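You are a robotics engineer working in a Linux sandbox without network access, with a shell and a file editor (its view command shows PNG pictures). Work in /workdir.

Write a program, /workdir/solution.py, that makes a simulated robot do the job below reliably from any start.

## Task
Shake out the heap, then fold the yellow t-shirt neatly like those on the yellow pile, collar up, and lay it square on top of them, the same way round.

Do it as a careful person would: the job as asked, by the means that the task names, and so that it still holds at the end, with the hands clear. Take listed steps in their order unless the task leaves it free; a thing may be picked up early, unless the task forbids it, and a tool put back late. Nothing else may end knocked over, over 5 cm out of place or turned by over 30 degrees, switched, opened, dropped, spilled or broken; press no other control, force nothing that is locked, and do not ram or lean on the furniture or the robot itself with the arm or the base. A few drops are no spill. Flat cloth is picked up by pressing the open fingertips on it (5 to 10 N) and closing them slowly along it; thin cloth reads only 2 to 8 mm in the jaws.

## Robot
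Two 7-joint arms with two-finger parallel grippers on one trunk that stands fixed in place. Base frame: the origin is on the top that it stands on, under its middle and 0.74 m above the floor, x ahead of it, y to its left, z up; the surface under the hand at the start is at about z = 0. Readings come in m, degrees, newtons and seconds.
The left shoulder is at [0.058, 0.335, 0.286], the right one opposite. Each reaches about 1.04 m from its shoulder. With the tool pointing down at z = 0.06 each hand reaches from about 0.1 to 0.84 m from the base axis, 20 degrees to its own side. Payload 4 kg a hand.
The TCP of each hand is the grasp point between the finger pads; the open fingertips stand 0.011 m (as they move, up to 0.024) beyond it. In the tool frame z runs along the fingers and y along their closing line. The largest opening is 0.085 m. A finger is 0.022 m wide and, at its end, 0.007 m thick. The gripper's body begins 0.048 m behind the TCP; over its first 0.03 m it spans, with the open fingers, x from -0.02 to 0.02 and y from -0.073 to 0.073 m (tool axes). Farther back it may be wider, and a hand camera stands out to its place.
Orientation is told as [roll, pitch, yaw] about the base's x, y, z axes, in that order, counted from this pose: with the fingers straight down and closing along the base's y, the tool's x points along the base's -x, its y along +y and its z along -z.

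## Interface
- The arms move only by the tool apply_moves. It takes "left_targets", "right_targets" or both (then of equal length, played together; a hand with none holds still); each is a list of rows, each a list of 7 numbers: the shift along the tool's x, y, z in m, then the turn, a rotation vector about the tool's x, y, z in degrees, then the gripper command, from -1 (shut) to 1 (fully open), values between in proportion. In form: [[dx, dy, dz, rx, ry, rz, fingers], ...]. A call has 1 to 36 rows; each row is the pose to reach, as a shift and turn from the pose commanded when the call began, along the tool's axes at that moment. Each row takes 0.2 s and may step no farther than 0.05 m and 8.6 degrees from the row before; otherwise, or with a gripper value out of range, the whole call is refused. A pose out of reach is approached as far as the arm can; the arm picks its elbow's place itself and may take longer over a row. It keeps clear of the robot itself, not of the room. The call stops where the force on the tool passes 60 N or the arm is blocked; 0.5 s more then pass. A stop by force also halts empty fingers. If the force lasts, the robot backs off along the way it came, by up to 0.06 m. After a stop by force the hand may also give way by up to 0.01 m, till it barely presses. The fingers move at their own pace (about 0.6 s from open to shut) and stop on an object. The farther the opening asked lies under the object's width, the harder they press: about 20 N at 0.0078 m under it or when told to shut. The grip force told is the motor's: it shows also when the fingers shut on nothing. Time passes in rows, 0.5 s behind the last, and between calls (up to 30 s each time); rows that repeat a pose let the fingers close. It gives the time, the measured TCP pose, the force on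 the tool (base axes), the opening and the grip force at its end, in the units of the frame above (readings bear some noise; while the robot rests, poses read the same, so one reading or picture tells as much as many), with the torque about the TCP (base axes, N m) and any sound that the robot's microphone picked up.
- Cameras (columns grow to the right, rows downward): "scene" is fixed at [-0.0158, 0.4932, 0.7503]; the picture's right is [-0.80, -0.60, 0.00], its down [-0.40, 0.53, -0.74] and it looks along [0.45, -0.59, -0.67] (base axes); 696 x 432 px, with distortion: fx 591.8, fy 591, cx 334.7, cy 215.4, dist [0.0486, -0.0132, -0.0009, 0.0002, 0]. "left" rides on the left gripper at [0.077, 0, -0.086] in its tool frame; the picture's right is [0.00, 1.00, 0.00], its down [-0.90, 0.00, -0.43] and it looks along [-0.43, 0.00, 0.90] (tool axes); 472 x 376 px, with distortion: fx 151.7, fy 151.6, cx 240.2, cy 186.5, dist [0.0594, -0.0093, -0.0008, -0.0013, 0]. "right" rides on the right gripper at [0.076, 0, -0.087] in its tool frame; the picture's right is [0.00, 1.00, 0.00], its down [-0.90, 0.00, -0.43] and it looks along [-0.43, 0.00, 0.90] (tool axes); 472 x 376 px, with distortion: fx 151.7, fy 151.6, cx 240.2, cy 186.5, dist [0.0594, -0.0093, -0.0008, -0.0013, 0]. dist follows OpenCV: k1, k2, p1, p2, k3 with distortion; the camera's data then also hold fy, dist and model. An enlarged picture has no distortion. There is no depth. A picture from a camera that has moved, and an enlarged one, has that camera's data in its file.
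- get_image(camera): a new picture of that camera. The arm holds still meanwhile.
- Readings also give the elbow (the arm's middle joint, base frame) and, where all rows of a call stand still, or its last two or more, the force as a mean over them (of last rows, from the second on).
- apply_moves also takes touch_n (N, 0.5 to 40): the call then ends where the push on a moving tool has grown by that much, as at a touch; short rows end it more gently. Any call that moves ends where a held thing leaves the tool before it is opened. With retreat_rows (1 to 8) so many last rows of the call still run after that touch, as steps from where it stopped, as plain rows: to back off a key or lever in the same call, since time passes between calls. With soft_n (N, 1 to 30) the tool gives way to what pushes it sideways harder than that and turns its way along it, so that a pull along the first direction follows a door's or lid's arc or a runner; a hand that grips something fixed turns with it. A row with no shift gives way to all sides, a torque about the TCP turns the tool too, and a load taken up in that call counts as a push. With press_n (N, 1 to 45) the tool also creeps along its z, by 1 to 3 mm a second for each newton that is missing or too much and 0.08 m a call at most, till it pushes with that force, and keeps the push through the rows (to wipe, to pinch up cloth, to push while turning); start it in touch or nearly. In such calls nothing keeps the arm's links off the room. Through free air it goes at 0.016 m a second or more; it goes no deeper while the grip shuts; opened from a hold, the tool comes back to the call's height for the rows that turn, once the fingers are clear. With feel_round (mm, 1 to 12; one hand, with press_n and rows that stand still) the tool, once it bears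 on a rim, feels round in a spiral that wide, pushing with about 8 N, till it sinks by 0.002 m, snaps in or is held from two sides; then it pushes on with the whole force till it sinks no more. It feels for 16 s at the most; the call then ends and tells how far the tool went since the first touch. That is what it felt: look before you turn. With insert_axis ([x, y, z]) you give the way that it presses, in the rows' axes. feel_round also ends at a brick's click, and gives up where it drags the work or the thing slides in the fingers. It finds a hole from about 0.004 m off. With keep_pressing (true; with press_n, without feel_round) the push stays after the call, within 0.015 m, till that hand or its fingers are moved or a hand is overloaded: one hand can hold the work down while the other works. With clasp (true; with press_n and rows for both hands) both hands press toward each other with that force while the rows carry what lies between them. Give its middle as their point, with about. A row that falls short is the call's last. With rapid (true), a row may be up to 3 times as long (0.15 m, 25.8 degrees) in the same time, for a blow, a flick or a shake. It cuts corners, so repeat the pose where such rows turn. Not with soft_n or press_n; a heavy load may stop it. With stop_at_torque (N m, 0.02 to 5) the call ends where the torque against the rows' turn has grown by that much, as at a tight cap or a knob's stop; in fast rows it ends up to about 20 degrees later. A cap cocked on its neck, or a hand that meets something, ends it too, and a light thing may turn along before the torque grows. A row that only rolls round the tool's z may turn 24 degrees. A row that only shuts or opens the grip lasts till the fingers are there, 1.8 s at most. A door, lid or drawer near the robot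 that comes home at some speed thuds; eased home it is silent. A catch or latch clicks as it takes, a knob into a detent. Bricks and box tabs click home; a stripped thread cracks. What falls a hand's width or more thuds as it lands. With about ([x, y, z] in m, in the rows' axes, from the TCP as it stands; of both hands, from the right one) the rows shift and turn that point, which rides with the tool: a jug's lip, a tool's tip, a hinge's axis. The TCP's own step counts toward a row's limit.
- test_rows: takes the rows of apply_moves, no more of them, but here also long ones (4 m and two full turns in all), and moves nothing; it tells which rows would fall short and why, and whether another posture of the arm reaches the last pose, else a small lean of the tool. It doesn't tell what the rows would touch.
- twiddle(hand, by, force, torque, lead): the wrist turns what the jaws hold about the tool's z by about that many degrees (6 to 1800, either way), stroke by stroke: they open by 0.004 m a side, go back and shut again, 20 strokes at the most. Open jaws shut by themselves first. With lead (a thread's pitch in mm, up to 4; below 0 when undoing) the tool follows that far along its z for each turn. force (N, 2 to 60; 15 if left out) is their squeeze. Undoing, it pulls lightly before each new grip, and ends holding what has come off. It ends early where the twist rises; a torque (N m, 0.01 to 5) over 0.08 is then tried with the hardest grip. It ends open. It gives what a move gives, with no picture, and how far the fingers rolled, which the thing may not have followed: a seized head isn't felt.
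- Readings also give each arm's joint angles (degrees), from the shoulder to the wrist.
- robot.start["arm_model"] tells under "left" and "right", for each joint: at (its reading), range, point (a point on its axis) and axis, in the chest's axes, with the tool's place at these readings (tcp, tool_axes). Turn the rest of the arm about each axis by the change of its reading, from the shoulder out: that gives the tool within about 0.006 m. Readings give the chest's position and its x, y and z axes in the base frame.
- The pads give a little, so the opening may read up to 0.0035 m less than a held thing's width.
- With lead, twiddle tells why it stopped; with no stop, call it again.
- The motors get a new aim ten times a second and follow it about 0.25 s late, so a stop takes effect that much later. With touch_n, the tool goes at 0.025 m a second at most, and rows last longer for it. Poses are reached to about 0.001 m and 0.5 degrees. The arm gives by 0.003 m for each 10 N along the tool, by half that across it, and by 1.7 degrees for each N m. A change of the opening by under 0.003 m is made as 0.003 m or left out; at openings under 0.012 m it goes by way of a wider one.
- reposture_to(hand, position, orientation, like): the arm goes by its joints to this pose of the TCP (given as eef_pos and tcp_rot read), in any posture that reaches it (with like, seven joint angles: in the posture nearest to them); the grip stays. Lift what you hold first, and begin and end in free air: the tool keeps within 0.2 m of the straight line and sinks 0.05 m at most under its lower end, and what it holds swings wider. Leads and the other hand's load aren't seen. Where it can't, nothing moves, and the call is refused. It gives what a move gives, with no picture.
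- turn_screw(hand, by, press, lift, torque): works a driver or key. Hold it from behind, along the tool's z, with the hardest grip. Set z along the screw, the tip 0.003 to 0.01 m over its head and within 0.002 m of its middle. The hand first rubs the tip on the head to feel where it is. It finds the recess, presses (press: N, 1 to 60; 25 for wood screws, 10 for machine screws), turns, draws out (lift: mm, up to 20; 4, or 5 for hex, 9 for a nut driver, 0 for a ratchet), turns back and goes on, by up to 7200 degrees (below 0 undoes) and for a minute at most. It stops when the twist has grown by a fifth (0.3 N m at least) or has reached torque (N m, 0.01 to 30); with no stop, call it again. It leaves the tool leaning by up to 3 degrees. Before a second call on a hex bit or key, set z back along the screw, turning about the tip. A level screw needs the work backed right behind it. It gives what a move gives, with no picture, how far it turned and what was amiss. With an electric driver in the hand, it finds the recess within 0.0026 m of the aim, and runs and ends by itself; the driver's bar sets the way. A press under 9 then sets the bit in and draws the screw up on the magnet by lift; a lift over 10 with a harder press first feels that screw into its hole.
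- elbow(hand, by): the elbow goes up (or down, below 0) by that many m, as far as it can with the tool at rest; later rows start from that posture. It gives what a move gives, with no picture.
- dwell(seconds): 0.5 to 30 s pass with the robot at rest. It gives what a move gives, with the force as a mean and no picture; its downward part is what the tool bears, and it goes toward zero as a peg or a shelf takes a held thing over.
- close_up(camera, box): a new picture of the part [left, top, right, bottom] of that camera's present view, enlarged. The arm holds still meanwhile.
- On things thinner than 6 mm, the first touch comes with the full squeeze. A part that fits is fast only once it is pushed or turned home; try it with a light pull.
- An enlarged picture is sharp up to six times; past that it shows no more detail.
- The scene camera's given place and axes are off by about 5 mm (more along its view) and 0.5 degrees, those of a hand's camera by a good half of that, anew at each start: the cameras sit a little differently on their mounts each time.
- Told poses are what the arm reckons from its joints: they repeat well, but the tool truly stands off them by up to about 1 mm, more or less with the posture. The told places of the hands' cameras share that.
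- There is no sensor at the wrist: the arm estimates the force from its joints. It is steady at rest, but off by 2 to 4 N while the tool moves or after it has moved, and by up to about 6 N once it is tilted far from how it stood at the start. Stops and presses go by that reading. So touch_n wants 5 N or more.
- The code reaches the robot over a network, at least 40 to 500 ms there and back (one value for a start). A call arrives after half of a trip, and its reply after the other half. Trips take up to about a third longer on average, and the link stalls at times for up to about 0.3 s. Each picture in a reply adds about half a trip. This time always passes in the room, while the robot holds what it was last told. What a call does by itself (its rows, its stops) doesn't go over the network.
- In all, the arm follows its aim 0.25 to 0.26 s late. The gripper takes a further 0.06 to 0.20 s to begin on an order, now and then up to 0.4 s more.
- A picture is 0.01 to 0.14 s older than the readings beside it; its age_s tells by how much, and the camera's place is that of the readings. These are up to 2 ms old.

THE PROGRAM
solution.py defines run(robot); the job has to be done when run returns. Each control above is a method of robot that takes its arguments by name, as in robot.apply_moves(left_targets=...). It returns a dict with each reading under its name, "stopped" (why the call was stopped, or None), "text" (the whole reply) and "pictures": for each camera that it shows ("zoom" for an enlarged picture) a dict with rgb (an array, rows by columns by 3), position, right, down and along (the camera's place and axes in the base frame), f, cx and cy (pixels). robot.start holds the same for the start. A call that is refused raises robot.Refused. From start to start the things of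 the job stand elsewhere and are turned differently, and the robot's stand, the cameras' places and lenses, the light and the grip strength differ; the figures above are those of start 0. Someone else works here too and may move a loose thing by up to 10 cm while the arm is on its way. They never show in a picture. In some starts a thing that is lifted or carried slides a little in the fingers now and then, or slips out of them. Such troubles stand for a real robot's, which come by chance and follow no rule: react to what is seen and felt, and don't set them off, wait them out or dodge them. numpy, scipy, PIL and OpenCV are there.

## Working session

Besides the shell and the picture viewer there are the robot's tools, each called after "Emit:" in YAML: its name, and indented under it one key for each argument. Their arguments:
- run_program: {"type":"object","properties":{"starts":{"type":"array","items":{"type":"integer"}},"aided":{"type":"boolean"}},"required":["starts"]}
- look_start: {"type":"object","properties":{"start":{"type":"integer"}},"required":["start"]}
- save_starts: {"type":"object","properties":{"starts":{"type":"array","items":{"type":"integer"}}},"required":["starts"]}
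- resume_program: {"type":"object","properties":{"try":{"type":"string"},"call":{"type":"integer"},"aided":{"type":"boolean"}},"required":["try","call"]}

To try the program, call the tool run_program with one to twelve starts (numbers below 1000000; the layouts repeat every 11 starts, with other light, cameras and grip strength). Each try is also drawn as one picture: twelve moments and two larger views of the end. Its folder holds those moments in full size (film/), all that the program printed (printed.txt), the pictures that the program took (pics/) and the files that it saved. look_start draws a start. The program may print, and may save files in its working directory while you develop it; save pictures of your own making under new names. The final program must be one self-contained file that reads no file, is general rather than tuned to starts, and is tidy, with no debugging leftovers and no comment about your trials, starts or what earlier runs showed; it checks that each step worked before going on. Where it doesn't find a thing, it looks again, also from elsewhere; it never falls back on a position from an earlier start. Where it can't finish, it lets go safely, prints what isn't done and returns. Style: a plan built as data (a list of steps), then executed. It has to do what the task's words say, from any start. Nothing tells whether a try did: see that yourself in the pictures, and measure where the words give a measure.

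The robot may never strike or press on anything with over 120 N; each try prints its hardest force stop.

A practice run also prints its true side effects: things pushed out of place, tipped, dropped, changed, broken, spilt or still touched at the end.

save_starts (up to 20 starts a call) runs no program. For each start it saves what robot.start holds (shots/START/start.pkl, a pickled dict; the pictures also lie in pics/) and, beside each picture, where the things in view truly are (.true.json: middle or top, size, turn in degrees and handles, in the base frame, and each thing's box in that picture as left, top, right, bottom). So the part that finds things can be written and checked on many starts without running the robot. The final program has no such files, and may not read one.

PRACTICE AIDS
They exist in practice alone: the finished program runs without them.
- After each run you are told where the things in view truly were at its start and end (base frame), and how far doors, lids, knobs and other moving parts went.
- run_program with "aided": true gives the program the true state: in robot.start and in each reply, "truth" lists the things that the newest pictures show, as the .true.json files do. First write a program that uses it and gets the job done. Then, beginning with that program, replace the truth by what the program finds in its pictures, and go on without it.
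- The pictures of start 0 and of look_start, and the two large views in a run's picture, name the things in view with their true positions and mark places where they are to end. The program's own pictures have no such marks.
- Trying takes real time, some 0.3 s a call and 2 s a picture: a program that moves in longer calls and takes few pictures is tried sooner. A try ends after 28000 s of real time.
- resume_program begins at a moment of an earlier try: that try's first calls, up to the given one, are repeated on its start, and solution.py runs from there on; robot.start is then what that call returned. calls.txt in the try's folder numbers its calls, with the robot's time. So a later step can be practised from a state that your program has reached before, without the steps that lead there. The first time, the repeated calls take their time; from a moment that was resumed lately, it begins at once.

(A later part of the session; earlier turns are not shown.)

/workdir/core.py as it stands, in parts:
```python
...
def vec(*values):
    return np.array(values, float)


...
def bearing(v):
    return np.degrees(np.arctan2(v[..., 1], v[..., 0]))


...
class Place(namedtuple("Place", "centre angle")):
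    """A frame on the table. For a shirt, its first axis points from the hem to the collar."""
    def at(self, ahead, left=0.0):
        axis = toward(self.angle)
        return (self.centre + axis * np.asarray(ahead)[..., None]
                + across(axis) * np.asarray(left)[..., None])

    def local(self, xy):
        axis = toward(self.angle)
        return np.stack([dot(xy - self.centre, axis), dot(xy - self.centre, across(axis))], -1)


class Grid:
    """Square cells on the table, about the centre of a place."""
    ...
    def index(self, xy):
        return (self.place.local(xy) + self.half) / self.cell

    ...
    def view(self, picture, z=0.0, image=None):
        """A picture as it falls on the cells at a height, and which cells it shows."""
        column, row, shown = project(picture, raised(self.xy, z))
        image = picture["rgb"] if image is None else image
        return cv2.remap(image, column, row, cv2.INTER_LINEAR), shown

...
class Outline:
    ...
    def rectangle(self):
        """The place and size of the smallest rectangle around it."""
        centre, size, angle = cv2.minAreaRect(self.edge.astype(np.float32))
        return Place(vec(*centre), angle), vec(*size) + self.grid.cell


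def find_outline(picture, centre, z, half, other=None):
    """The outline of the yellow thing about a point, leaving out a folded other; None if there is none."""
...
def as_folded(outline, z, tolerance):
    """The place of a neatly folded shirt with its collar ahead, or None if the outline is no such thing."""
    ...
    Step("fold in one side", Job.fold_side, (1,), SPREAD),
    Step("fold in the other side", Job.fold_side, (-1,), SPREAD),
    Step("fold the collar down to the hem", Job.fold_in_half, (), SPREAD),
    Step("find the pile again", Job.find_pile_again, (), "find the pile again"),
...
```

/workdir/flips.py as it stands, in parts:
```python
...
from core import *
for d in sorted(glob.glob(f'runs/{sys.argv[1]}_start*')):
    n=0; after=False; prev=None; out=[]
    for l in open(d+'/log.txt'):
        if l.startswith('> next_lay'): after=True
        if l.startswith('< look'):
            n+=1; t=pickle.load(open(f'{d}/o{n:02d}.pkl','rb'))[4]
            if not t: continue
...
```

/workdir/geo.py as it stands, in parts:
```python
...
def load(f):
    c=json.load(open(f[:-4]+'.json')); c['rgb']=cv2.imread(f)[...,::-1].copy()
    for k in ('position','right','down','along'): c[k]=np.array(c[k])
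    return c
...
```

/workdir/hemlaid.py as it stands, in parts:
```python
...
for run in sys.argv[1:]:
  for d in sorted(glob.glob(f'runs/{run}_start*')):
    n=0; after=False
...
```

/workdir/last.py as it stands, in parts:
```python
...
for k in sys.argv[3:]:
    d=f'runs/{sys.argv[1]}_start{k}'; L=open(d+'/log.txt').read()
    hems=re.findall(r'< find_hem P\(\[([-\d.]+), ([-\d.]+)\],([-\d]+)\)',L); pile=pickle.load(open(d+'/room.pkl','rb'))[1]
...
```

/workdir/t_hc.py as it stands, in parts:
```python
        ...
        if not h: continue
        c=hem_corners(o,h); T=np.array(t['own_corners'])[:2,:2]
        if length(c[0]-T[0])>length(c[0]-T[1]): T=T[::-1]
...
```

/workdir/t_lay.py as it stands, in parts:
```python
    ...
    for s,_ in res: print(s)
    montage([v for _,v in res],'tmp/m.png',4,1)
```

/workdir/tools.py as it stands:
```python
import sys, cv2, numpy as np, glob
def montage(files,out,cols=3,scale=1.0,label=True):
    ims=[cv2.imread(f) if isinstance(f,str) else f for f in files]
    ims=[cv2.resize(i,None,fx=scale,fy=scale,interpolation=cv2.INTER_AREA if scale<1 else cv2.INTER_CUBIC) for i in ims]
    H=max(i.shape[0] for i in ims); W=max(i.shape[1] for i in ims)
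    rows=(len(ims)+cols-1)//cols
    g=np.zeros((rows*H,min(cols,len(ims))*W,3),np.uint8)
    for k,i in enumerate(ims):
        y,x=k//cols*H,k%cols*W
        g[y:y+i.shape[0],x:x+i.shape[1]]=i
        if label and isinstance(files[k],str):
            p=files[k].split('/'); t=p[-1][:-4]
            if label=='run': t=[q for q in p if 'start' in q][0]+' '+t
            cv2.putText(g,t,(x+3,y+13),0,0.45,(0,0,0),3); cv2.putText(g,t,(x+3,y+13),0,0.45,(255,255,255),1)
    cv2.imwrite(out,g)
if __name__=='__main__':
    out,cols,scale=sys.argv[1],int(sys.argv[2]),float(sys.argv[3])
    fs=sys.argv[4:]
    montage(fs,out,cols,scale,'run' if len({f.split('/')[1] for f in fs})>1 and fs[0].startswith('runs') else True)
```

Emit:
run_program:
  starts: [137,138,139,140,141,142,143,144,145,146,147,149]
  aided: true

```text
start 137: the program ran to its end; ended at 357 s after 135 calls; force stops 0; side effects: none; picture: runs/023_start137/film.png
truly, at the start (base frame, m): yellow t-shirt middle [0.278, -0.239, 0.035], its own corners (two of the hem, then the upper outer ends) [[0.257, -0.15, 0.015], [0.244, -0.234, 0.002], [0.206, -0.309, 0.001], [0.368, -0.2, 0.004]], the middle of its top edge [0.319, -0.325, 0.004], 22% lying open; folded yellow t-shirt middle [0.232, 0.144, 0.03], turned -112.0 degrees; folded yellow t-shirt middle [0.224, 0.15, 0.01], turned -115.0 degrees; steel collar middle [0.348, -0.42, 0.006], turned -94.0 degrees; moistener leaflet middle [0.571, -0.545, 0.133], turned -90.0 degrees; moistener foot middle [0.238, -0.42, 0.008], turned -90.0 degrees; felt wick middle [0.383, -0.55, 0.009], turned -90.0 degrees
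truly, at the end (base frame, m): yellow t-shirt middle [0.228, 0.142, 0.056], its own corners (two of the hem, then the upper outer ends) [[0.316, 0.148, 0.048], [0.265, 0.049, 0.067], [0.248, 0.143, 0.048], [0.255, 0.172, 0.046]], the middle of its top edge [0.309, 0.103, 0.06], 29% lying open; folded yellow t-shirt middle [0.228, 0.14, 0.03], turned -114.0 degrees; folded yellow t-shirt middle [0.221, 0.146, 0.01], turned -116.0 degrees; moistener foot middle [0.238, -0.42, 0.008], turned -90.0 degrees; steel collar middle [0.348, -0.42, 0.006], turned -94.0 degrees; white roller middle [0.306, -0.55, 0.022], turned 1.0 degrees; blue well middle [0.223, -0.55, 0.026], turned -87.0 degrees; roller chock middle [0.308, -0.55, 0.006], turned -90.0 degrees; felt wick middle [0.383, -0.55, 0.009], turned -90.0 degrees

start 138: the program ran to its end; ended at 707 s after 303 calls; force stops 0; side effects: child tee is still touched; picture: runs/023_start138/film.png
truly, at the start (base frame, m): yellow t-shirt middle [0.243, -0.181, 0.03], its own corners (two of the hem, then the upper outer ends) [[0.262, -0.237, 0.002], [0.196, -0.246, 0.002], [0.163, -0.185, 0.002], [0.27, -0.156, 0.001]], the middle of its top edge [0.191, -0.183, 0.038], 20% lying open; steel collar middle [0.298, -0.37, 0.006], turned -94.0 degrees; folded yellow t-shirt middle [0.312, 0.201, 0.03], turned -78.0 degrees; folded yellow t-shirt middle [0.305, 0.208, 0.01], turned -81.0 degrees; moistener leaflet middle [0.521, -0.495, 0.133], turned -90.0 degrees
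truly, at the end (base frame, m): yellow t-shirt middle [0.451, -0.062, 0.005], its own corners (two of the hem, then the upper outer ends) [[0.263, 0.087, 0.002], [0.521, 0.161, 0.023], [0.637, -0.136, 0.016], [0.306, -0.197, 0.001]], the middle of its top edge [0.502, -0.226, 0.002], 92% lying open; folded yellow t-shirt middle [0.312, 0.201, 0.03], turned -78.0 degrees; folded yellow t-shirt middle [0.305, 0.208, 0.01], turned -81.0 degrees; steel collar middle [0.298, -0.37, 0.006], turned -94.0 degrees
!! lay the shir the shirt does not lie square on the pile
!! spread the s dev time cap
CRASH SystemError('dev time cap')

start 139: the program ran to its end; ended at 343 s after 142 calls; force stops 0; side effects: none; picture: runs/023_start139/film.png
truly, at the start (base frame, m): yellow t-shirt middle [0.243, -0.181, 0.03], its own corners (two of the hem, then the upper outer ends) [[0.262, -0.237, 0.002], [0.196, -0.246, 0.002], [0.163, -0.185, 0.002], [0.27, -0.156, 0.001]], the middle of its top edge [0.191, -0.183, 0.038], 20% lying open; folded yellow t-shirt middle [0.373, 0.265, 0.03], turned -59.0 degrees; folded yellow t-shirt middle [0.364, 0.265, 0.01], turned -62.0 degrees; steel collar middle [0.298, -0.37, 0.006], turned -94.0 degrees
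truly, at the end (base frame, m): yellow t-shirt middle [0.368, 0.263, 0.055], its own corners (two of the hem, then the upper outer ends) [[0.419, 0.35, 0.055], [0.481, 0.268, 0.055], [0.388, 0.253, 0.051], [0.306, 0.3, 0.049]], the middle of its top edge [0.446, 0.306, 0.061], 27% lying open; folded yellow t-shirt middle [0.373, 0.265, 0.03], turned -59.0 degrees; folded yellow t-shirt middle [0.364, 0.265, 0.01], turned -62.0 degrees; steel collar middle [0.298, -0.37, 0.006], turned -94.0 degrees; white roller middle [0.256, -0.5, 0.022], turned 1.0 degrees; moistener foot middle [0.188, -0.37, 0.008], turned -90.0 degrees; blue well middle [0.173, -0.5, 0.026], turned -87.0 degrees; felt wick middle [0.333, -0.5, 0.009], turned -90.0 degrees; roller chock middle [0.258, -0.5, 0.006], turned -90.0 degrees; moistener leaflet middle [0.521, -0.495, 0.133], turned -90.0 degrees

start 140: the program ran to its end; ended at 363 s after 165 calls; force stops 0; side effects: none; picture: runs/023_start140/film.png
truly, at the start (base frame, m): yellow t-shirt middle [0.223, -0.199, 0.03], its own corners (two of the hem, then the upper outer ends) [[0.204, -0.144, 0.002], [0.27, -0.134, 0.002], [0.303, -0.195, 0.002], [0.196, -0.224, 0.001]], the middle of its top edge [0.275, -0.197, 0.038], 21% lying open; folded yellow t-shirt middle [0.314, 0.254, 0.03], turned -70.0 degrees; folded yellow t-shirt middle [0.306, 0.26, 0.01], turned -73.0 degrees
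truly, at the end (base frame, m): yellow t-shirt middle [0.302, 0.257, 0.055], its own corners (two of the hem, then the upper outer ends) [[0.396, 0.324, 0.058], [0.405, 0.233, 0.059], [0.279, 0.228, 0.056], [0.27, 0.302, 0.05]], the middle of its top edge [0.381, 0.263, 0.06], 27% lying open; folded yellow t-shirt middle [0.314, 0.254, 0.03], turned -70.0 degrees; folded yellow t-shirt middle [0.306, 0.26, 0.01], turned -73.0 degrees; steel collar middle [0.298, -0.37, 0.006], turned -94.0 degrees; white roller middle [0.257, -0.5, 0.022], turned 1.0 degrees; moistener foot middle [0.188, -0.37, 0.008], turned -90.0 degrees; blue well middle [0.173, -0.5, 0.026], turned -87.0 degrees; roller chock middle [0.258, -0.5, 0.006], turned -90.0 degrees; felt wick middle [0.333, -0.5, 0.009], turned -90.0 degrees; moistener leaflet middle [0.522, -0.495, 0.133], turned -90.0 degrees

start 141: the program ran to its end; ended at 313 s after 141 calls; force stops 0; side effects: none; picture: runs/023_start141/film.png
truly, at the start (base frame, m): yellow t-shirt middle [0.288, 0.059, 0.035], its own corners (two of the hem, then the upper outer ends) [[0.309, -0.03, 0.015], [0.322, 0.054, 0.002], [0.36, 0.129, 0.001], [0.198, 0.02, 0.004]], the middle of its top edge [0.247, 0.145, 0.004], 22% lying open; steel collar middle [0.348, -0.12, 0.006], turned -94.0 degrees; moistener foot middle [0.238, -0.12, 0.008], turned -90.0 degrees; folded yellow t-shirt middle [0.176, 0.514, 0.03], turned -96.0 degrees; folded yellow t-shirt middle [0.17, 0.519, 0.01], turned -99.0 degrees; white roller middle [0.306, -0.25, 0.022], turned 1.0 degrees; felt wick middle [0.383, -0.25, 0.009], turned -90.0 degrees; moistener leaflet middle [0.572, -0.245, 0.133], turned -90.0 degrees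; roller chock middle [0.308, -0.25, 0.006], turned -90.0 degrees; blue well middle [0.223, -0.25, 0.026], turned -87.0 degrees
truly, at the end (base frame, m): yellow t-shirt middle [0.173, 0.514, 0.058], its own corners (two of the hem, then the upper outer ends) [[0.26, 0.544, 0.045], [0.241, 0.453, 0.046], [0.161, 0.495, 0.046], [0.151, 0.578, 0.055]], the middle of its top edge [0.258, 0.501, 0.043], 25% lying open; folded yellow t-shirt middle [0.176, 0.514, 0.03], turned -96.0 degrees; folded yellow t-shirt middle [0.17, 0.519, 0.01], turned -99.0 degrees; blue cloth middle [0.303, -0.414, 0.029], its own corners [[0.263, -0.399, 0.005], [0.306, -0.514, 0.007], [0.25, -0.428, 0.044], [0.272, -0.324, 0.016]], 20% lying open; white roller middle [0.306, -0.25, 0.022], turned 1.0 degrees; green tray middle [0.296, -0.443, 0.011], turned -83.0 degrees; blue well middle [0.223, -0.25, 0.026], turned -87.0 degrees; roller chock middle [0.308, -0.25, 0.006], turned -90.0 degrees; felt wick middle [0.383, -0.25, 0.009], turned -90.0 degrees

start 142: the program ran to its end; ended at 371 s after 177 calls; force stops 0; side effects: none; picture: runs/023_start142/film.png
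truly, at the start (base frame, m): yellow t-shirt middle [0.228, -0.189, 0.035], its own corners (two of the hem, then the upper outer ends) [[0.207, -0.1, 0.015], [0.194, -0.184, 0.002], [0.156, -0.259, 0.001], [0.318, -0.15, 0.004]], the middle of its top edge [0.269, -0.275, 0.004], 22% lying open; folded yellow t-shirt middle [0.361, 0.22, 0.03], turned -83.0 degrees; folded yellow t-shirt middle [0.355, 0.227, 0.01], turned -85.0 degrees
truly, at the end (base frame, m): yellow t-shirt middle [0.367, 0.213, 0.055], its own corners (two of the hem, then the upper outer ends) [[0.448, 0.286, 0.063], [0.462, 0.187, 0.054], [0.366, 0.133, 0.051], [0.384, 0.226, 0.045]], the middle of its top edge [0.455, 0.233, 0.062], 27% lying open; folded yellow t-shirt middle [0.361, 0.22, 0.03], turned -83.0 degrees; folded yellow t-shirt middle [0.355, 0.227, 0.01], turned -85.0 degrees; steel collar middle [0.298, -0.37, 0.006], turned -94.0 degrees; white roller middle [0.256, -0.5, 0.022], turned 1.0 degrees; moistener foot middle [0.188, -0.37, 0.008], turned -90.0 degrees; blue well middle [0.173, -0.5, 0.026], turned -87.0 degrees; roller chock middle [0.258, -0.5, 0.006], turned -90.0 degrees; felt wick middle [0.333, -0.5, 0.009], turned -90.0 degrees; moistener leaflet middle [0.521, -0.495, 0.133], turned -90.0 degrees

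start 143: the program ran to its end; ended at 697 s after 299 calls; force stops 0; side effects: child tee is still touched; picture: runs/023_start143/film.png
truly, at the start (base frame, m): yellow t-shirt middle [0.273, -0.249, 0.03], its own corners (two of the hem, then the upper outer ends) [[0.254, -0.194, 0.002], [0.319, -0.184, 0.002], [0.352, -0.245, 0.002], [0.246, -0.274, 0.001]], the middle of its top edge [0.325, -0.247, 0.038], 21% lying open; folded yellow t-shirt middle [0.256, 0.16, 0.03], turned -82.0 degrees; folded yellow t-shirt middle [0.25, 0.167, 0.01], turned -85.0 degrees; steel collar middle [0.348, -0.42, 0.006], turned -94.0 degrees; moistener foot middle [0.238, -0.42, 0.008], turned -90.0 degrees; moistener leaflet middle [0.571, -0.545, 0.133], turned -90.0 degrees
truly, at the end (base frame, m): yellow t-shirt middle [0.505, 0.376, 0.268], its own corners (two of the hem, then the upper outer ends) [[0.536, 0.577, 0.358], [0.599, 0.519, 0.133], [0.514, 0.237, 0.099], [0.457, 0.339, 0.243]], the middle of its top edge [0.439, 0.209, 0.325], 27% lying open; folded yellow t-shirt middle [0.256, 0.16, 0.03], turned -82.0 degrees; folded yellow t-shirt middle [0.25, 0.167, 0.01], turned -85.0 degrees
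!! lay the shir the shirt does not lie square on the pile
!! fold in one  a side is not folded straight
!! spread the s dev time cap
CRASH SystemError('dev time cap')

start 144: the program ran to its end; ended at 333 s after 162 calls; force stops 0; side effects: none; picture: runs/023_start144/film.png
truly, at the start (base frame, m): yellow t-shirt middle [0.273, 0.051, 0.03], its own corners (two of the hem, then the upper outer ends) [[0.254, 0.106, 0.002], [0.32, 0.116, 0.002], [0.353, 0.055, 0.002], [0.246, 0.026, 0.001]], the middle of its top edge [0.325, 0.053, 0.038], 21% lying open; folded yellow t-shirt middle [0.244, 0.489, 0.03], turned -119.0 degrees; folded yellow t-shirt middle [0.236, 0.497, 0.01], turned -122.0 degrees; steel collar middle [0.348, -0.12, 0.006], turned -94.0 degrees; moistener foot middle [0.238, -0.12, 0.008], turned -90.0 degrees
truly, at the end (base frame, m): yellow t-shirt middle [0.242, 0.492, 0.056], its own corners (two of the hem, then the upper outer ends) [[0.333, 0.499, 0.052], [0.281, 0.409, 0.049], [0.222, 0.465, 0.051], [0.248, 0.54, 0.049]], the middle of its top edge [0.327, 0.462, 0.05], 26% lying open; folded yellow t-shirt middle [0.244, 0.489, 0.03], turned -119.0 degrees; folded yellow t-shirt middle [0.236, 0.497, 0.01], turned -122.0 degrees; blue cloth middle [0.31, -0.411, 0.027], its own corners [[0.264, -0.399, 0.005], [0.306, -0.515, 0.006], [0.268, -0.431, 0.049], [0.284, -0.315, 0.014]], 22% lying open; white roller middle [0.307, -0.25, 0.022], turned 1.0 degrees; green tray middle [0.322, -0.431, 0.011], turned -98.0 degrees; blue well middle [0.223, -0.25, 0.026], turned -87.0 degrees; roller chock middle [0.308, -0.25, 0.006], turned -90.0 degrees; felt wick middle [0.383, -0.25, 0.009], turned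 -90.0 degrees

start 145: the program ran to its end; ended at 398 s after 161 calls; force stops 0; side effects: none; picture: runs/023_start145/film.png
truly, at the start (base frame, m): yellow t-shirt middle [-0.108, -0.232, 0.035], its own corners (two of the hem, then the upper outer ends) [[-0.156, -0.31, 0.015], [-0.088, -0.26, 0.002], [-0.008, -0.234, 0.001], [-0.2, -0.197, 0.004]], the middle of its top edge [-0.077, -0.143, 0.004], 22% lying open
truly, at the end (base frame, m): yellow t-shirt middle [0.133, 0.114, 0.055], its own corners (two of the hem, then the upper outer ends) [[0.207, 0.039, 0.045], [0.14, 0.014, 0.055], [0.147, 0.116, 0.046], [0.127, 0.18, 0.051]], the middle of its top edge [0.186, 0.039, 0.062], 28% lying open; folded yellow t-shirt middle [0.14, 0.105, 0.03], turned -149.0 degrees; folded yellow t-shirt middle [0.139, 0.114, 0.01], turned -152.0 degrees; cap plate middle [0.251, 0.499, 0.005], turned -49.0 degrees; cap plate middle [0.209, 0.541, 0.005], turned -41.0 degrees; guide fence middle [0.322, 0.569, 0.008], turned -40.0 degrees

start 146: the program ran to its end; ended at 702 s after 314 calls; force stops 0; side effects: child tee is still touched; picture: runs/023_start146/film.png
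truly, at the start (base frame, m): yellow t-shirt middle [-0.097, -0.229, 0.03], its own corners (two of the hem, then the upper outer ends) [[-0.124, -0.281, 0.002], [-0.177, -0.242, 0.002], [-0.156, -0.176, 0.002], [-0.061, -0.231, 0.001]], the middle of its top edge [-0.135, -0.194, 0.038], 20% lying open
truly, at the end (base frame, m): yellow t-shirt middle [0.454, 0.148, 0.005], its own corners (two of the hem, then the upper outer ends) [[0.541, 0.364, 0.026], [0.666, 0.164, 0.002], [0.485, -0.064, 0.001], [0.282, 0.291, 0.017]], the middle of its top edge [0.31, 0.062, 0.006], 90% lying open; folded yellow t-shirt middle [0.159, 0.148, 0.01], turned -132.0 degrees; folded yellow t-shirt middle [0.159, 0.14, 0.03], turned -129.0 degrees; cap plate middle [0.251, 0.499, 0.005], turned -49.0 degrees; cap plate middle [0.209, 0.541, 0.005], turned -41.0 degrees; guide fence middle [0.322, 0.569, 0.008], turned -40.0 degrees; guide fence middle [0.279, 0.612, 0.008], turned -50.0 degrees; hand wheel middle [0.219, 0.672, 0.013], turned 135.0 degrees
!! lay the shir the shirt does not lie square on the pile
!! fold the col stopped in row 4 (right hand): the arm was blocked (upper ar
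!! spread the s dev time cap
CRASH SystemError('dev time cap')

start 147: the program ran to its end; ended at 338 s after 148 calls; force stops 0; side effects: none; picture: runs/023_start147/film.png
truly, at the start (base frame, m): yellow t-shirt middle [0.288, -0.241, 0.035], its own corners (two of the hem, then the upper outer ends) [[0.309, -0.33, 0.015], [0.322, -0.246, 0.002], [0.36, -0.171, 0.001], [0.198, -0.28, 0.004]], the middle of its top edge [0.247, -0.155, 0.004], 22% lying open; steel collar middle [0.348, -0.42, 0.006], turned -94.0 degrees; folded yellow t-shirt middle [0.172, 0.154, 0.03], turned -87.0 degrees; moistener foot middle [0.238, -0.42, 0.008], turned -90.0 degrees; folded yellow t-shirt middle [0.166, 0.158, 0.01], turned -89.0 degrees; moistener leaflet middle [0.572, -0.545, 0.133], turned -90.0 degrees
truly, at the end (base frame, m): yellow t-shirt middle [0.169, 0.161, 0.056], its own corners (two of the hem, then the upper outer ends) [[0.248, 0.216, 0.049], [0.259, 0.141, 0.05], [0.158, 0.148, 0.056], [0.174, 0.21, 0.049]], the middle of its top edge [0.261, 0.157, 0.049], 25% lying open; folded yellow t-shirt middle [0.172, 0.154, 0.03], turned -87.0 degrees; folded yellow t-shirt middle [0.166, 0.158, 0.01], turned -89.0 degrees; moistener foot middle [0.238, -0.42, 0.008], turned -90.0 degrees; steel collar middle [0.348, -0.42, 0.006], turned -94.0 degrees; white roller middle [0.307, -0.55, 0.022], turned 1.0 degrees; blue well middle [0.223, -0.55, 0.026], turned -87.0 degrees; roller chock middle [0.308, -0.55, 0.006], turned -90.0 degrees; felt wick middle [0.383, -0.55, 0.009], turned -90.0 degrees

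start 149: the program ran to its end; ended at 668 s after 298 calls; force stops 0; side effects: none; picture: runs/023_start149/film.png
truly, at the start (base frame, m): yellow t-shirt middle [0.243, -0.181, 0.03], its own corners (two of the hem, then the upper outer ends) [[0.262, -0.236, 0.002], [0.196, -0.246, 0.002], [0.164, -0.185, 0.002], [0.27, -0.156, 0.001]], the middle of its top edge [0.191, -0.183, 0.038], 20% lying open; folded yellow t-shirt middle [0.312, 0.201, 0.03], turned -78.0 degrees; folded yellow t-shirt middle [0.305, 0.208, 0.01], turned -81.0 degrees
truly, at the end (base frame, m): yellow t-shirt middle [0.363, -0.07, 0.004], its own corners (two of the hem, then the upper outer ends) [[0.589, -0.104, 0.007], [0.461, 0.095, 0.029], [0.189, 0.091, 0.008], [0.362, -0.254, 0.001]], the middle of its top edge [0.205, -0.142, 0.002], 95% lying open; folded yellow t-shirt middle [0.312, 0.201, 0.03], turned -78.0 degrees; folded yellow t-shirt middle [0.305, 0.208, 0.01], turned -81.0 degrees; moistener leaflet middle [0.522, -0.495, 0.133], turned -90.0 degrees; steel collar middle [0.298, -0.37, 0.006], turned -94.0 degrees
!! spread the s the shirt did not come open
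!! spread the s dev time cap
CRASH SystemError('dev time cap')
```

```bash
cd /workdir; export OMP_NUM_THREADS=1 OPENBLAS_NUM_THREADS=1; cat > fin.py <<'E'
"""fin.py RUN starts.. : for each transfer: strip | bundle | final, 1 mm per px, true pile frame"""
import sys,glob,pickle,re
from core import *
from tools import montage
PILES={0:(.256,.16,8),4:(.172,.154,3),5:(.232,.144,-22),6:(.312,.201,12),7:(.373,.265,31),8:(.315,.254,20),10:(.361,.22,7),1:(.244,.489,-29),9:(.176,.514,-6),2:(.138,.107,-59),3:(.159,.14,-39)}
ims=[]
def cut(pic,q,z,t,label,half=.14):
    g=Grid(q,half,half/140); im=np.ascontiguousarray(g.view(pic,z)[0][::-1,::-1,::-1])
    if half==.14: cv2.rectangle(im,(50,40),(230,240),(255,0,0),1)
    if t:
        for c,col in zip(t['own_corners']+[t['neck']]+t['corners'],[(0,0,255)]*2+[(0,200,0)]*2+[(255,255,255)]+[(255,0,255)]*4): cv2.circle(im,tuple(int(280-v) for v in g.index(vec(*c[:2]))[::-1]),2,col,1)
    cv2.putText(im,label,(2,12),0,.45,(0,0,0),3);cv2.putText(im,label,(2,12),0,.45,(255,255,255),1); return im
for k in sys.argv[2:] or [d.split('start')[1] for d in sorted(glob.glob(f'runs/{sys.argv[1]}_start*'))]:
    d=f'runs/{sys.argv[1]}_start{k}'; P=PILES[int(k)%11]; pile=Place(vec(*P[:2]),P[2]); step=''; n=0; last={}
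    for l in open(d+'/log.txt'):
        if l.startswith('== STEP'): step=l[8:]
        if l.startswith('< look'):
            n+=1; pic,target,radius,z,t=pickle.load(open(f'{d}/o{n:02d}.pkl','rb')); lab=f"{k}.{n} {t and t['top_z']}"
            if step.startswith('fold in the other'): strip=(pic,t,lab,find_outline(pic,target,z,.35,pile).centre)
            if step.startswith('fold the collar'):
                o=find_outline(pic,target,z,.25,pile); b=as_folded(o,.02,.1) or o.rectangle()[0]
                last=[cut(strip[0],Place(strip[3],b.angle+180),.008,strip[1],strip[2],.21),cut(pic,b,.015,t,lab)]
            if step.startswith('lay the'): ims+=last+[cut(pic,pile,.055,t,lab)]
montage(ims,'tmp/m.png',6,1)
E
python3 fin.py 023; grep -h "^!" runs/023_start1{38,43,46,49}/log.txt | cut -c1-200
```

```text
!! STEP lay the shirt on the pile Trouble('the shirt does not lie square on the pile')
! play SystemError('dev time cap')
!! STEP spread the shirt face down SystemError('dev time cap')
!! STEP lay the shirt on the pile Trouble('the shirt does not lie square on the pile')
!! STEP fold in one side Trouble('a side is not folded straight')
! play SystemError('dev time cap')
!! STEP spread the shirt face down SystemError('dev time cap')
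!! STEP lay the shirt on the pile Trouble('the shirt does not lie square on the pile')
! play Trouble('stopped in row 4 (right hand): the arm was blocked (upper arm on something outside); the commanded pose is now the measured one')
!! STEP fold the collar down to the hem Trouble('stopped in row 4 (right hand): the arm was blocked (upper arm on something outside); the commanded pose is now the measured one')
! play Trouble('stopped in row 1 (right hand): the arm was blocked (upper arm on something outside); the commanded pose is now the measured one')
! play SystemError('dev time cap')
!! STEP spread the shirt face down SystemError('dev time cap')
!! STEP spread the shirt face down Trouble('the shirt did not come open')
! go SystemError('dev time cap')
!! STEP spread the shirt face down SystemError('dev time cap')
```

View /workdir/tmp/m.png

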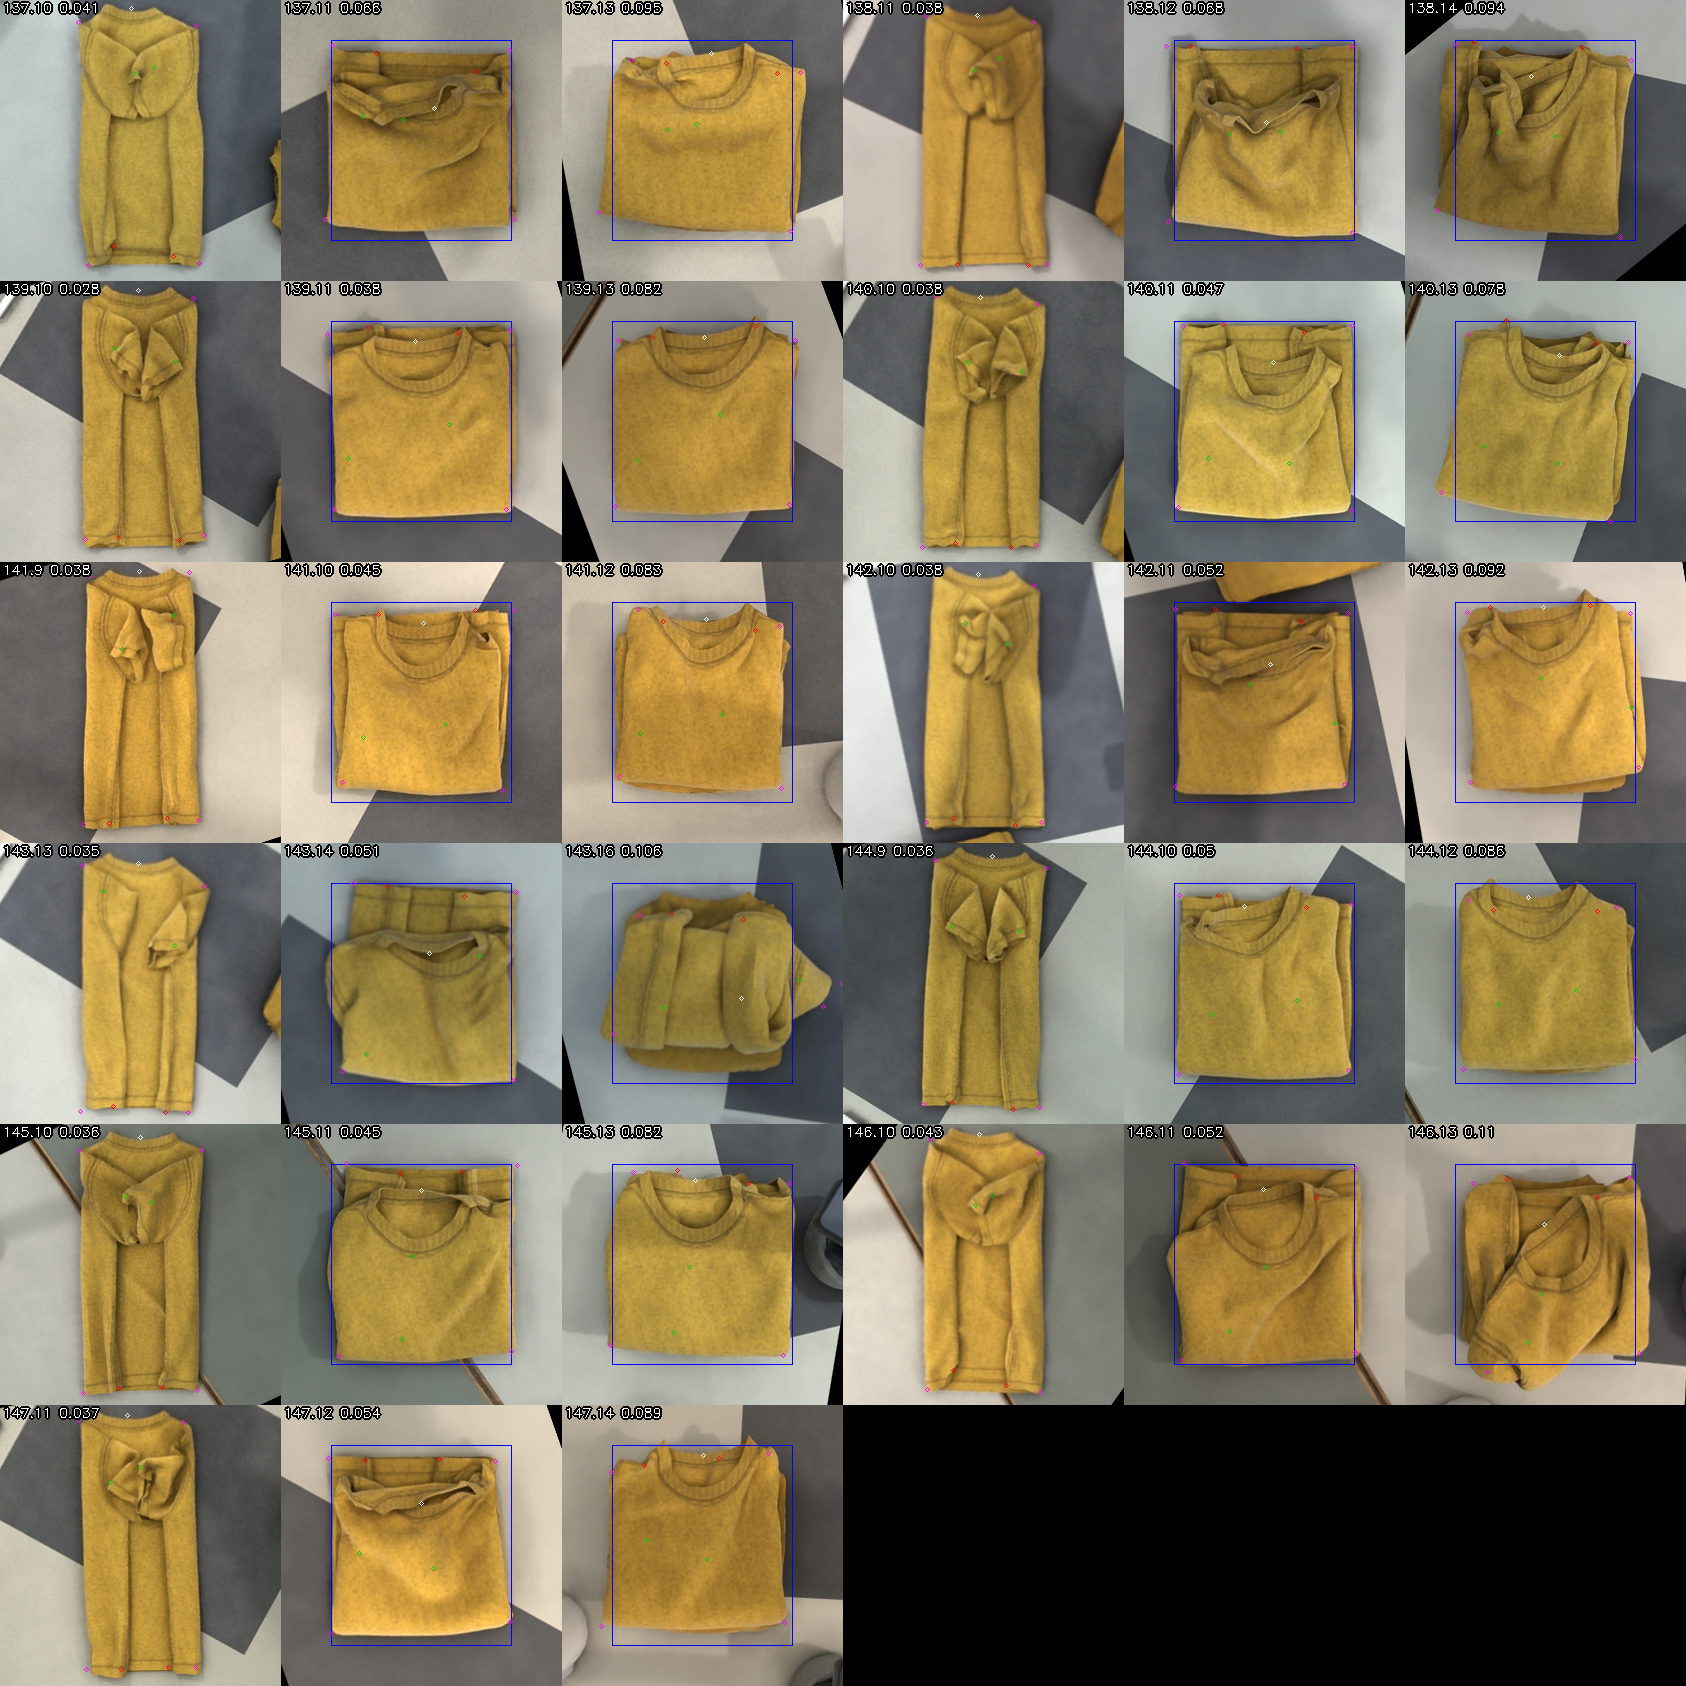

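```bash
cd /workdir; export OMP_NUM_THREADS=1 OPENBLAS_NUM_THREADS=1; cat > hf.py <<'E'
"""hf.py RUN STEPWORD: poses in a step (fingertips along/across grip's outward, lean)"""
import sys,glob,re,kin
from core import *
for d in sorted(glob.glob(f'runs/{sys.argv[1]}_start*')):
    step=''; out=None
    for l in open(d+'/log.txt'):
        if l.startswith('== STEP'): step=l[8:]; out=None
        if not step.startswith(sys.argv[2]): continue
        if l.startswith('> take'):
            v=[float(x) for x in re.findall(r'-?\d+\.\d+',l)]; P=Place(vec(*v[:4]).reshape(2,2).mean(0),bearing(vec(*v[4:6]))); out=0; print(d[-3:],l.strip()[-45:],P.centre.round(2),round(P.angle))
        if l.startswith('> look'): out=None
        if out is not None and ' apply ' in l:
            if 'press_n' in l: out=1
            if out:
                s=''
                for h,(q,w) in enumerate(zip(re.findall(r'J(\[[^\]]*\])',l),re.findall(r' w([-\d.]+)',l))):
                    tcp,ax,_,_=kin.fk(h,vec(*eval(q))); tcp=vec(*eval(re.findall(r' [lr] (\[[^\]]*\])',l)[h])); tip=tcp+ax[2]*.024
                    s+=f" | {(P.local(tip[:2])*1000).round().astype(int)} z{tip[2]*1000:.0f} lean{np.degrees(np.arcsin(Place(vec(0,0),P.angle).local(ax[2,:2]))).round().astype(int)} w{w}"
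                print('   ',l.split()[2],s)
E
python3 hf.py 023 'fold the collar' | cut -c1-150;  python3 hf.py 022 'fold the collar' | cut -c1-150
```

```text
137 001,0.000,7) (10.798,(1,0),(154.379,154.379)) [ 0.39 -0.18] -116
    11  | [  1 -71] z5 lean[-1 10] w0.0057 | [15 72] z5 lean[1 0] w0.0034
    17  | [-278  -71] z18 lean[35  7] w0.003 | [-288   69] z16 lean[11  1] w0.0034
    3  | [-266  -71] z25 lean[34  7] w0.03 | [-275   69] z17 lean[11  1] w0.0304
    4  | [-290  -75] z118 lean[34  7] w0.03 | [-283   69] z118 lean[8 3] w0.0304
138 001,0.000,7) (22.255,(1,0),(115.270,115.270)) [ 0.23 -0.13] -155
    11  | [  3 -69] z4 lean[-7 14] w0.0008 | [16 71] z5 lean[6 8] w0.0028
    4  | [  9 -71] z4 lean[-6 15] w0.0479 | [15 71] z5 lean[6 8] w0.0028
    11  | [ -5 -71] z3 lean[-6 14] w0.0031 | [15 71] z5 lean[6 8] w0.0028
    10  | [-112  -72] z107 lean[16  1] w0.0031 | [-103   71] z116 lean[13 -7] w0.0028
    11  | [-288  -69] z18 lean[36  4] w0.0031 | [-299   69] z18 lean[22 -5] w0.0028
    3  | [-276  -70] z26 lean[35  4] w0.03 | [-285   70] z23 lean[23 -4] w0.0297
    4  | [-297  -72] z119 lean[34  4] w0.03 | [-301   72] z120 lean[21 -5] w0.0297
139 001,0.000,7) (13.922,(1,0),(122.396,122.396)) [ 0.23 -0.14] -148
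    11  | [ 10 -68] z5 lean[0 1] w0.0032 | [11 71] z6 lean[  6 -18] w0.0036
    17  | [-293  -72] z15 lean[36  8] w0.0032 | [-295   70] z16 lean[28 -2] w0.0036
    3  | [-280  -71] z23 lean[37  7] w0.0304 | [-281   70] z23 lean[28 -2] w0.0296
    4  | [-304  -77] z115 lean[37  7] w0.0304 | [-301   71] z119 lean[23 -3] w0.0296
140 001,0.000,7) (65.989,(1,0),(119.301,119.301)) [ 0.21 -0.12] -151
    11  | [  7 -68] z3 lean[-5 16] w0.0023 | [12 72] z5 lean[7 9] w0.0021
    8  | [-70 -71] z98 lean[14  5] w0.0023 | [-65  72] z103 lean[10 -4] w0.0021
    12  | [-290  -69] z17 lean[34  9] w0.0023 | [-298   69] z18 lean[28 -1] w0.0021
    3  | [-277  -69] z25 lean[33  9] w0.0304 | [-285   70] z25 lean[28 -1] w0.0296
    4  | [-300  -76] z119 lean[32 10] w0.0304 | [-303   70] z120 lean[24 -1] w0.03
141 001,0.000,7) (11.506,(1,0),(209.191,209.191)) [0.34 0.37] 119
    11  | [ 10 -70] z3 lean[-2  7] w0.0048 | [11 68] z4 lean[ 4 -3] w0.0065
    4  | [-11 -68] z56 lean[6 6] w0.0048 | [-14  70] z50 lean[ 6 -5] w0.006
    15  | [-293  -69] z17 lean[24 11] w0.0048 | [-288   70] z19 lean[15 -8] w0.006
    3  | [-279  -68] z23 lean[24 11] w0.0299 | [-274   71] z22 lean[15 -9] w0.0299
    4  | [-295  -75] z119 lean[24 10] w0.0299 | [-285   77] z122 lean[15 -9] w0.0299
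142 .001,0.000,7) (7.608,(1,0),(167.747,167.747)) [ 0.24 -0.2 ] -102
    11  | [  3 -69] z4 lean[1 0] w0.0 | [16 70] z3 lean[ 0 -9] w0.0038
    4  | [  7 -69] z2 lean[1 0] w0.0483 | [16 70] z3 lean[ 0 -9] w0.0038
    11  | [ -7 -69] z4 lean[1 0] w0.0059 | [16 70] z3 lean[ 0 -9] w0.0038
    15  | [-265  -71] z66 lean[24 -8] w0.0035 | [-277   69] z73 lean[ 26 -15] w0.0035
    4  | [-283  -69] z18 lean[ 31 -10] w0.0035 | [-299   71] z18 lean[ 23 -18] w0.0035
    3  | [-269  -71] z26 lean[ 32 -12] w0.0297 | [-285   69] z25 lean[ 22 -19] w0.0297
    4  | [-292  -62] z119 lean[ 31 -11] w0.0297 | [-301   80] z119 lean[ 23 -18] w0.0297
143 .001,0.000,7) (8.599,(1,0),(122.116,122.116)) [ 0.27 -0.17] -148
    11  | [  0 -68] z3 lean[-1  0] w0.0033 | [16 70] z6 lean[  3 -14] w0.0033
    17  | [-277  -69] z13 lean[37  5] w0.0033 | [-290   69] z16 lean[25 -4] w0.0033
    3  | [-265  -70] z21 lean[36  3] w0.03 | [-277   68] z22 lean[23 -5] w0.03
    4  | [-288  -73] z114 lean[37  5] w0.03 | [-293   71] z118 lean[19 -5] w0.03
144 001,0.000,7) (12.753,(1,0),(209.525,209.525)) [0.32 0.34] 120
    11  | [ 10 -70] z5 lean[-1 11] w0.0032 | [ 8 68] z4 lean[3 1] w0.004
    4  | [-12 -69] z56 lean[7 7] w0.0029 | [-14  69] z51 lean[ 5 -4] w0.004
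    15  | [-291  -69] z21 lean[12  2] w0.0032 | [-288   69] z18 lean[15 -7] w0.004
    3  | [-277  -69] z24 lean[13  2] w0.03 | [-274   70] z22 lean[15 -9] w0.03
    4  | [-284  -71] z123 lean[13  2] w0.03 | [-282   76] z120 lean[15 -8] w0.03
145 .001,0.000,7) (5.159,(1,0),(190.374,190.374)) [0.45 0.26] 100
    11  | [ 11 -72] z4 lean[0 5] w0.002 | [10 67] z4 lean[ 0 -5] w0.004
    4  | [ -9 -70] z54 lean[7 6] w0.002 | [-12  68] z49 lean[ 5 -5] w0.0035
    3  | [-37 -71] z80 lean[9 6] w0.002 | [-37  67] z78 lean[ 8 -5] w0.0035
    3  | [-64 -70] z103 lean[12  5] w0.002 | [-64  66] z100 lean[12 -6] w0.0035
    3  | [-102  -71] z112 lean[15  5] w0.002 | [-101   67] z110 lean[15 -6] w0.0035
    3  | [-140  -71] z122 lean[18  4] w0.002 | [-138   68] z119 lean[17 -7] w0.0035
    3  | [-176  -70] z118 lean[20  4] w0.002 | [-175   68] z115 lean[19 -7] w0.0035
    5  | [-269  -71] z73 lean[18  3] w0.002 | [-266   70] z72 lean[24 -8] w0.0035
    4  | [-290  -70] z19 lean[13  3] w0.002 | [-285   69] z18 lean[28 -6] w0.0035
    3  | [-275  -71] z23 lean[14  3] w0.0299 | [-272   71] z25 lean[28 -5] w0.0297
    4  | [-285  -72] z121 lean[13  2] w0.0299 | [-290   72] z119 lean[27 -6] w0.0297
146 .001,0.000,7) (5.218,(1,0),(194.940,194.940)) [0.48 0.29] 105
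    11  | [  4 -72] z4 lean[0 4] w0.0017 | [16 69] z5 lean[ 1 -6] w0.0041
    4  | [-16 -70] z51 lean[6 4] w0.0017 | [-7 70] z54 lean[ 6 -4] w0.0041
    3  | [-42 -72] z77 lean[8 4] w0.0017 | [-34  68] z81 lean[ 9 -4] w0.0041
    3  | [-68 -71] z99 lean[11  4] w0.0017 | [-62  70] z105 lean[13 -5] w0.0041
    3  | [-104  -71] z109 lean[14  5] w0.0017 | [-100   69] z115 lean[16 -5] w0.0041
    3  | [-141  -71] z118 lean[18  5] w0.0017 | [-140   69] z126 lean[18 -6] w0.0041
    3  | [-178  -71] z113 lean[19  4] w0.0017 | [-178   69] z120 lean[22 -6] w0.0041
    6  | [-267  -71] z71 lean[18 -1] w0.0017 | [-274   70] z75 lean[30 -8] w0.0041
    4  | [-285  -69] z18 lean[17 -6] w0.0017 | [-295   69] z18 lean[ 35 -10] w0.0041
    3  | [-271  -70] z22 lean[18 -7] w0.0296 | [-283   69] z27 lean[35 -9] w0.0299
    4  | [-284  -66] z121 lean[17 -6] w0.0296 | [-306   74] z120 lean[ 34 -10] w0.0299
146 .001,0.000,7) (6.976,(1,0),(194.914,194.914)) [0.49 0.29] 105
    11  | [ 12 -72] z4 lean[0 3] w0.0043 | [ 8 67] z5 lean[ 1 -7] w0.0055
    4  | [-10 -69] z54 lean[3 7] w0.0041 | [-16  68] z48 lean[ 6 -3] w0.0035
    3  | [-38 -72] z83 lean[7 6] w0.0041 | [-38  67] z79 lean[10 -3] w0.0035
    3  | [-64 -72] z106 lean[10  7] w0.0041 | [-67  68] z101 lean[12 -3] w0.0035
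    3  | [-103  -70] z116 lean[14  7] w0.0041 | [-104   68] z110 lean[16 -5] w0.0032
    3  | [-142  -70] z126 lean[17  6] w0.0041 | [-140   69] z119 lean[18 -4] w0.0032
    3  | [-180  -70] z119 lean[19  4] w0.0041 | [-178   69] z115 lean[20 -7] w0.0032
    6  | [-276  -70] z76 lean[15 -4] w0.0041 | [-268   70] z72 lean[ 28 -11] w0.0032
    4  | [-294  -69] z20 lean[15 -6] w0.0041 | [-283   70] z24 lean[ 34 -12] w0.0032
    3  | [-293  -68] z20 lean[15 -6] w0.0299 | [-285   71] z23 lean[ 33 -12] w0.0304
147 001,0.000,7) (10.837,(1,0),(121.585,121.585)) [ 0.25 -0.17] -148
    11  | [  5 -69] z4 lean[1 0] w0.0 | [15 68] z7 lean[  4 -17] w0.0032
    4  | [ 10 -72] z3 lean[0 0] w0.048 | [15 68] z7 lean[  4 -17] w0.0032
    11  | [ -3 -70] z4 lean[0 0] w0.0029 | [15 68] z7 lean[  4 -17] w0.0032
    18  | [-298  -74] z14 lean[36  3] w0.0029 | [-305   69] z17 lean[24 -6] w0.0032
    3  | [-286  -73] z22 lean[35  3] w0.0295 | [-291   68] z22 lean[24 -6] w0.0304
    4  | [-310  -75] z114 lean[34  4] w0.0295 | [-308   73] z120 lean[20 -6] w0.0304
123 000,0.600,7) (11.716,(1,0),(254.379,254.379)) [0.34 0.15] 164
    11  | [ 12 -72] z5 lean[0 9] w0.008 | [ 6 73] z3 lean[0 0] w0.0041
    17  | [-294  -72] z16 lean[12  8] w0.0041 | [-286   73] z14 lean[14  0] w0.0036
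    3  | [-279  -72] z18 lean[13  7] w0.03 | [-272   73] z17 lean[14  0] w0.0295
    4  | [-288  -78] z119 lean[12  7] w0.03 | [-282   73] z117 lean[12 -2] w0.0295
125 000,0.600,7) (11.855,(1,0),(120.140,120.140)) [ 0.25 -0.18] -150
    11  | [  0 -72] z4 lean[1 0] w0.004 | [21 71] z7 lean[  5 -18] w0.0029
    18  | [-285  -72] z14 lean[36  1] w0.0036 | [-303   71] z18 lean[26 -6] w0.0029
    3  | [-273  -73] z22 lean[35  1] w0.0295 | [-290   71] z23 lean[24 -7] w0.0299
    4  | [-295  -74] z115 lean[35  0] w0.0295 | [-307   74] z120 lean[21 -7] w0.0299
127 000,0.600,7) (26.544,(1,0),(169.086,169.086)) [ 0.2  -0.24] -101
    11  | [ 17 -72] z5 lean[  6 -13] w0.0023 | [ 1 72] z7 lean[ -2 -16] w0.0021
    16  | [-279  -73] z74 lean[21 -9] w0.0023 | [-262   70] z69 lean[ 27 -16] w0.0021
    4  | [-298  -71] z18 lean[ 25 -15] w0.0023 | [-281   73] z19 lean[ 33 -21] w0.0021
    3  | [-285  -73] z24 lean[ 26 -15] w0.0304 | [-270   72] z28 lean[ 32 -21] w0.0299
    4  | [-301  -61] z120 lean[ 25 -14] w0.0304 | [-292   86] z119 lean[ 29 -19] w0.0299
129 000,0.600,7) (10.720,(1,0),(123.003,123.003)) [ 0.24 -0.13] -147
    11  | [  6 -71] z4 lean[-1  0] w0.0044 | [11 72] z6 lean[  3 -15] w0.0036
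    17  | [-290  -75] z13 lean[36  5] w0.0036 | [-294   72] z16 lean[26 -3] w0.0036
    3  | [-278  -74] z22 lean[37  5] w0.0304 | [-281   72] z22 lean[25 -2] w0.0296
    4  | [-302  -77] z114 lean[36  5] w0.0304 | [-296   72] z119 lean[22 -3] w0.0296
130 .000,0.600,7) (9.078,(1,0),(212.254,212.254)) [0.33 0.34] 122
    11  | [ 11 -72] z5 lean[-1  6] w0.0043 | [10 71] z4 lean[ 2 -4] w0.0035
    17  | [-294  -71] z15 lean[22 10] w0.0043 | [-292   73] z18 lean[12 -1] w0.0035
    3  | [-280  -70] z21 lean[21 11] w0.0305 | [-278   73] z19 lean[11 -1] w0.0305
    2  | [-295  -78] z62 lean[21  9] w0.0305 | [-285   74] z64 lean[12 -2] w0.0305
    3  | [-295  -76] z118 lean[22  9] w0.0305 | [-284   73] z120 lean[12 -2] w0.0305
136 .000,0.600,7) (6.771,(1,0),(122.528,122.528)) [ 0.27 -0.2 ] -147
    11  | [  7 -71] z4 lean[0 1] w0.0036 | [12 73] z6 lean[  2 -13] w0.0036
    17  | [-286  -74] z15 lean[36  4] w0.0031 | [-294   71] z17 lean[26 -4] w0.0036
    3  | [-275  -75] z24 lean[36  3] w0.03 | [-280   70] z23 lean[26 -4] w0.0305
    4  | [-299  -76] z116 lean[36  3] w0.03 | [-297   74] z119 lean[22 -3] w0.0305
```

```bash
cd /workdir; export OMP_NUM_THREADS=1 OPENBLAS_NUM_THREADS=1; cat > fp.py <<'E'
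"""fp.py RUN.. : collar end of strips with finger footprints, and the bundle that came of it"""
import sys,glob,pickle,re
from core import *
from tools import montage
ims=[]
for run in sys.argv[1:]:
  for d in sorted(glob.glob(f'runs/{run}_start*')):
    step=''; n=0; P=None
    for l in open(d+'/log.txt'):
        if l.startswith('== STEP'): step=l[8:]; P=None
        if l.startswith('< look'):
            n+=1; pic,target,radius,z,t=pickle.load(open(f'{d}/o{n:02d}.pkl','rb'))
            if step.startswith('fold the collar') and P:
                g=Grid(Place(P.at(-.245),P.angle+180),.11,.0008); b=np.ascontiguousarray(g.view(pic,.018)[0][::-1,::-1,::-1])[:170]
                ims.append(np.vstack([im,b]))
        if l.startswith('> take') and step.startswith('fold the collar'):
            v=[float(x) for x in re.findall(r'-?\d+\.\d+',l)]; pts=vec(*v[:4]).reshape(2,2); P=Place(pts.mean(0),bearing(vec(*v[4:6]))); op=v[6]
            g=Grid(Place(P.at(-.04),P.angle),.11,.0008); im=np.ascontiguousarray(g.view(pic,.012)[0][::-1,::-1,::-1])
            px=lambda xy:(275-g.index(xy)[...,::-1]).round().astype('i4')
            for p in pts:
                for a,b in ((-.007,0),(op,op+.007)): cv2.polylines(im,[px(Place(p,P.angle).at(vec(a,b,b,a),vec(.011,.011,-.011,-.011)))],True,(255,0,0),1)
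            im=im[:190]; cv2.putText(im,f'{d[-3:]}.{n}',(2,12),0,.5,(0,0,255),1)
montage(ims,'tmp/m.png',6,1)
E
python3 fp.py 023 022
```

```text
(no output)
```

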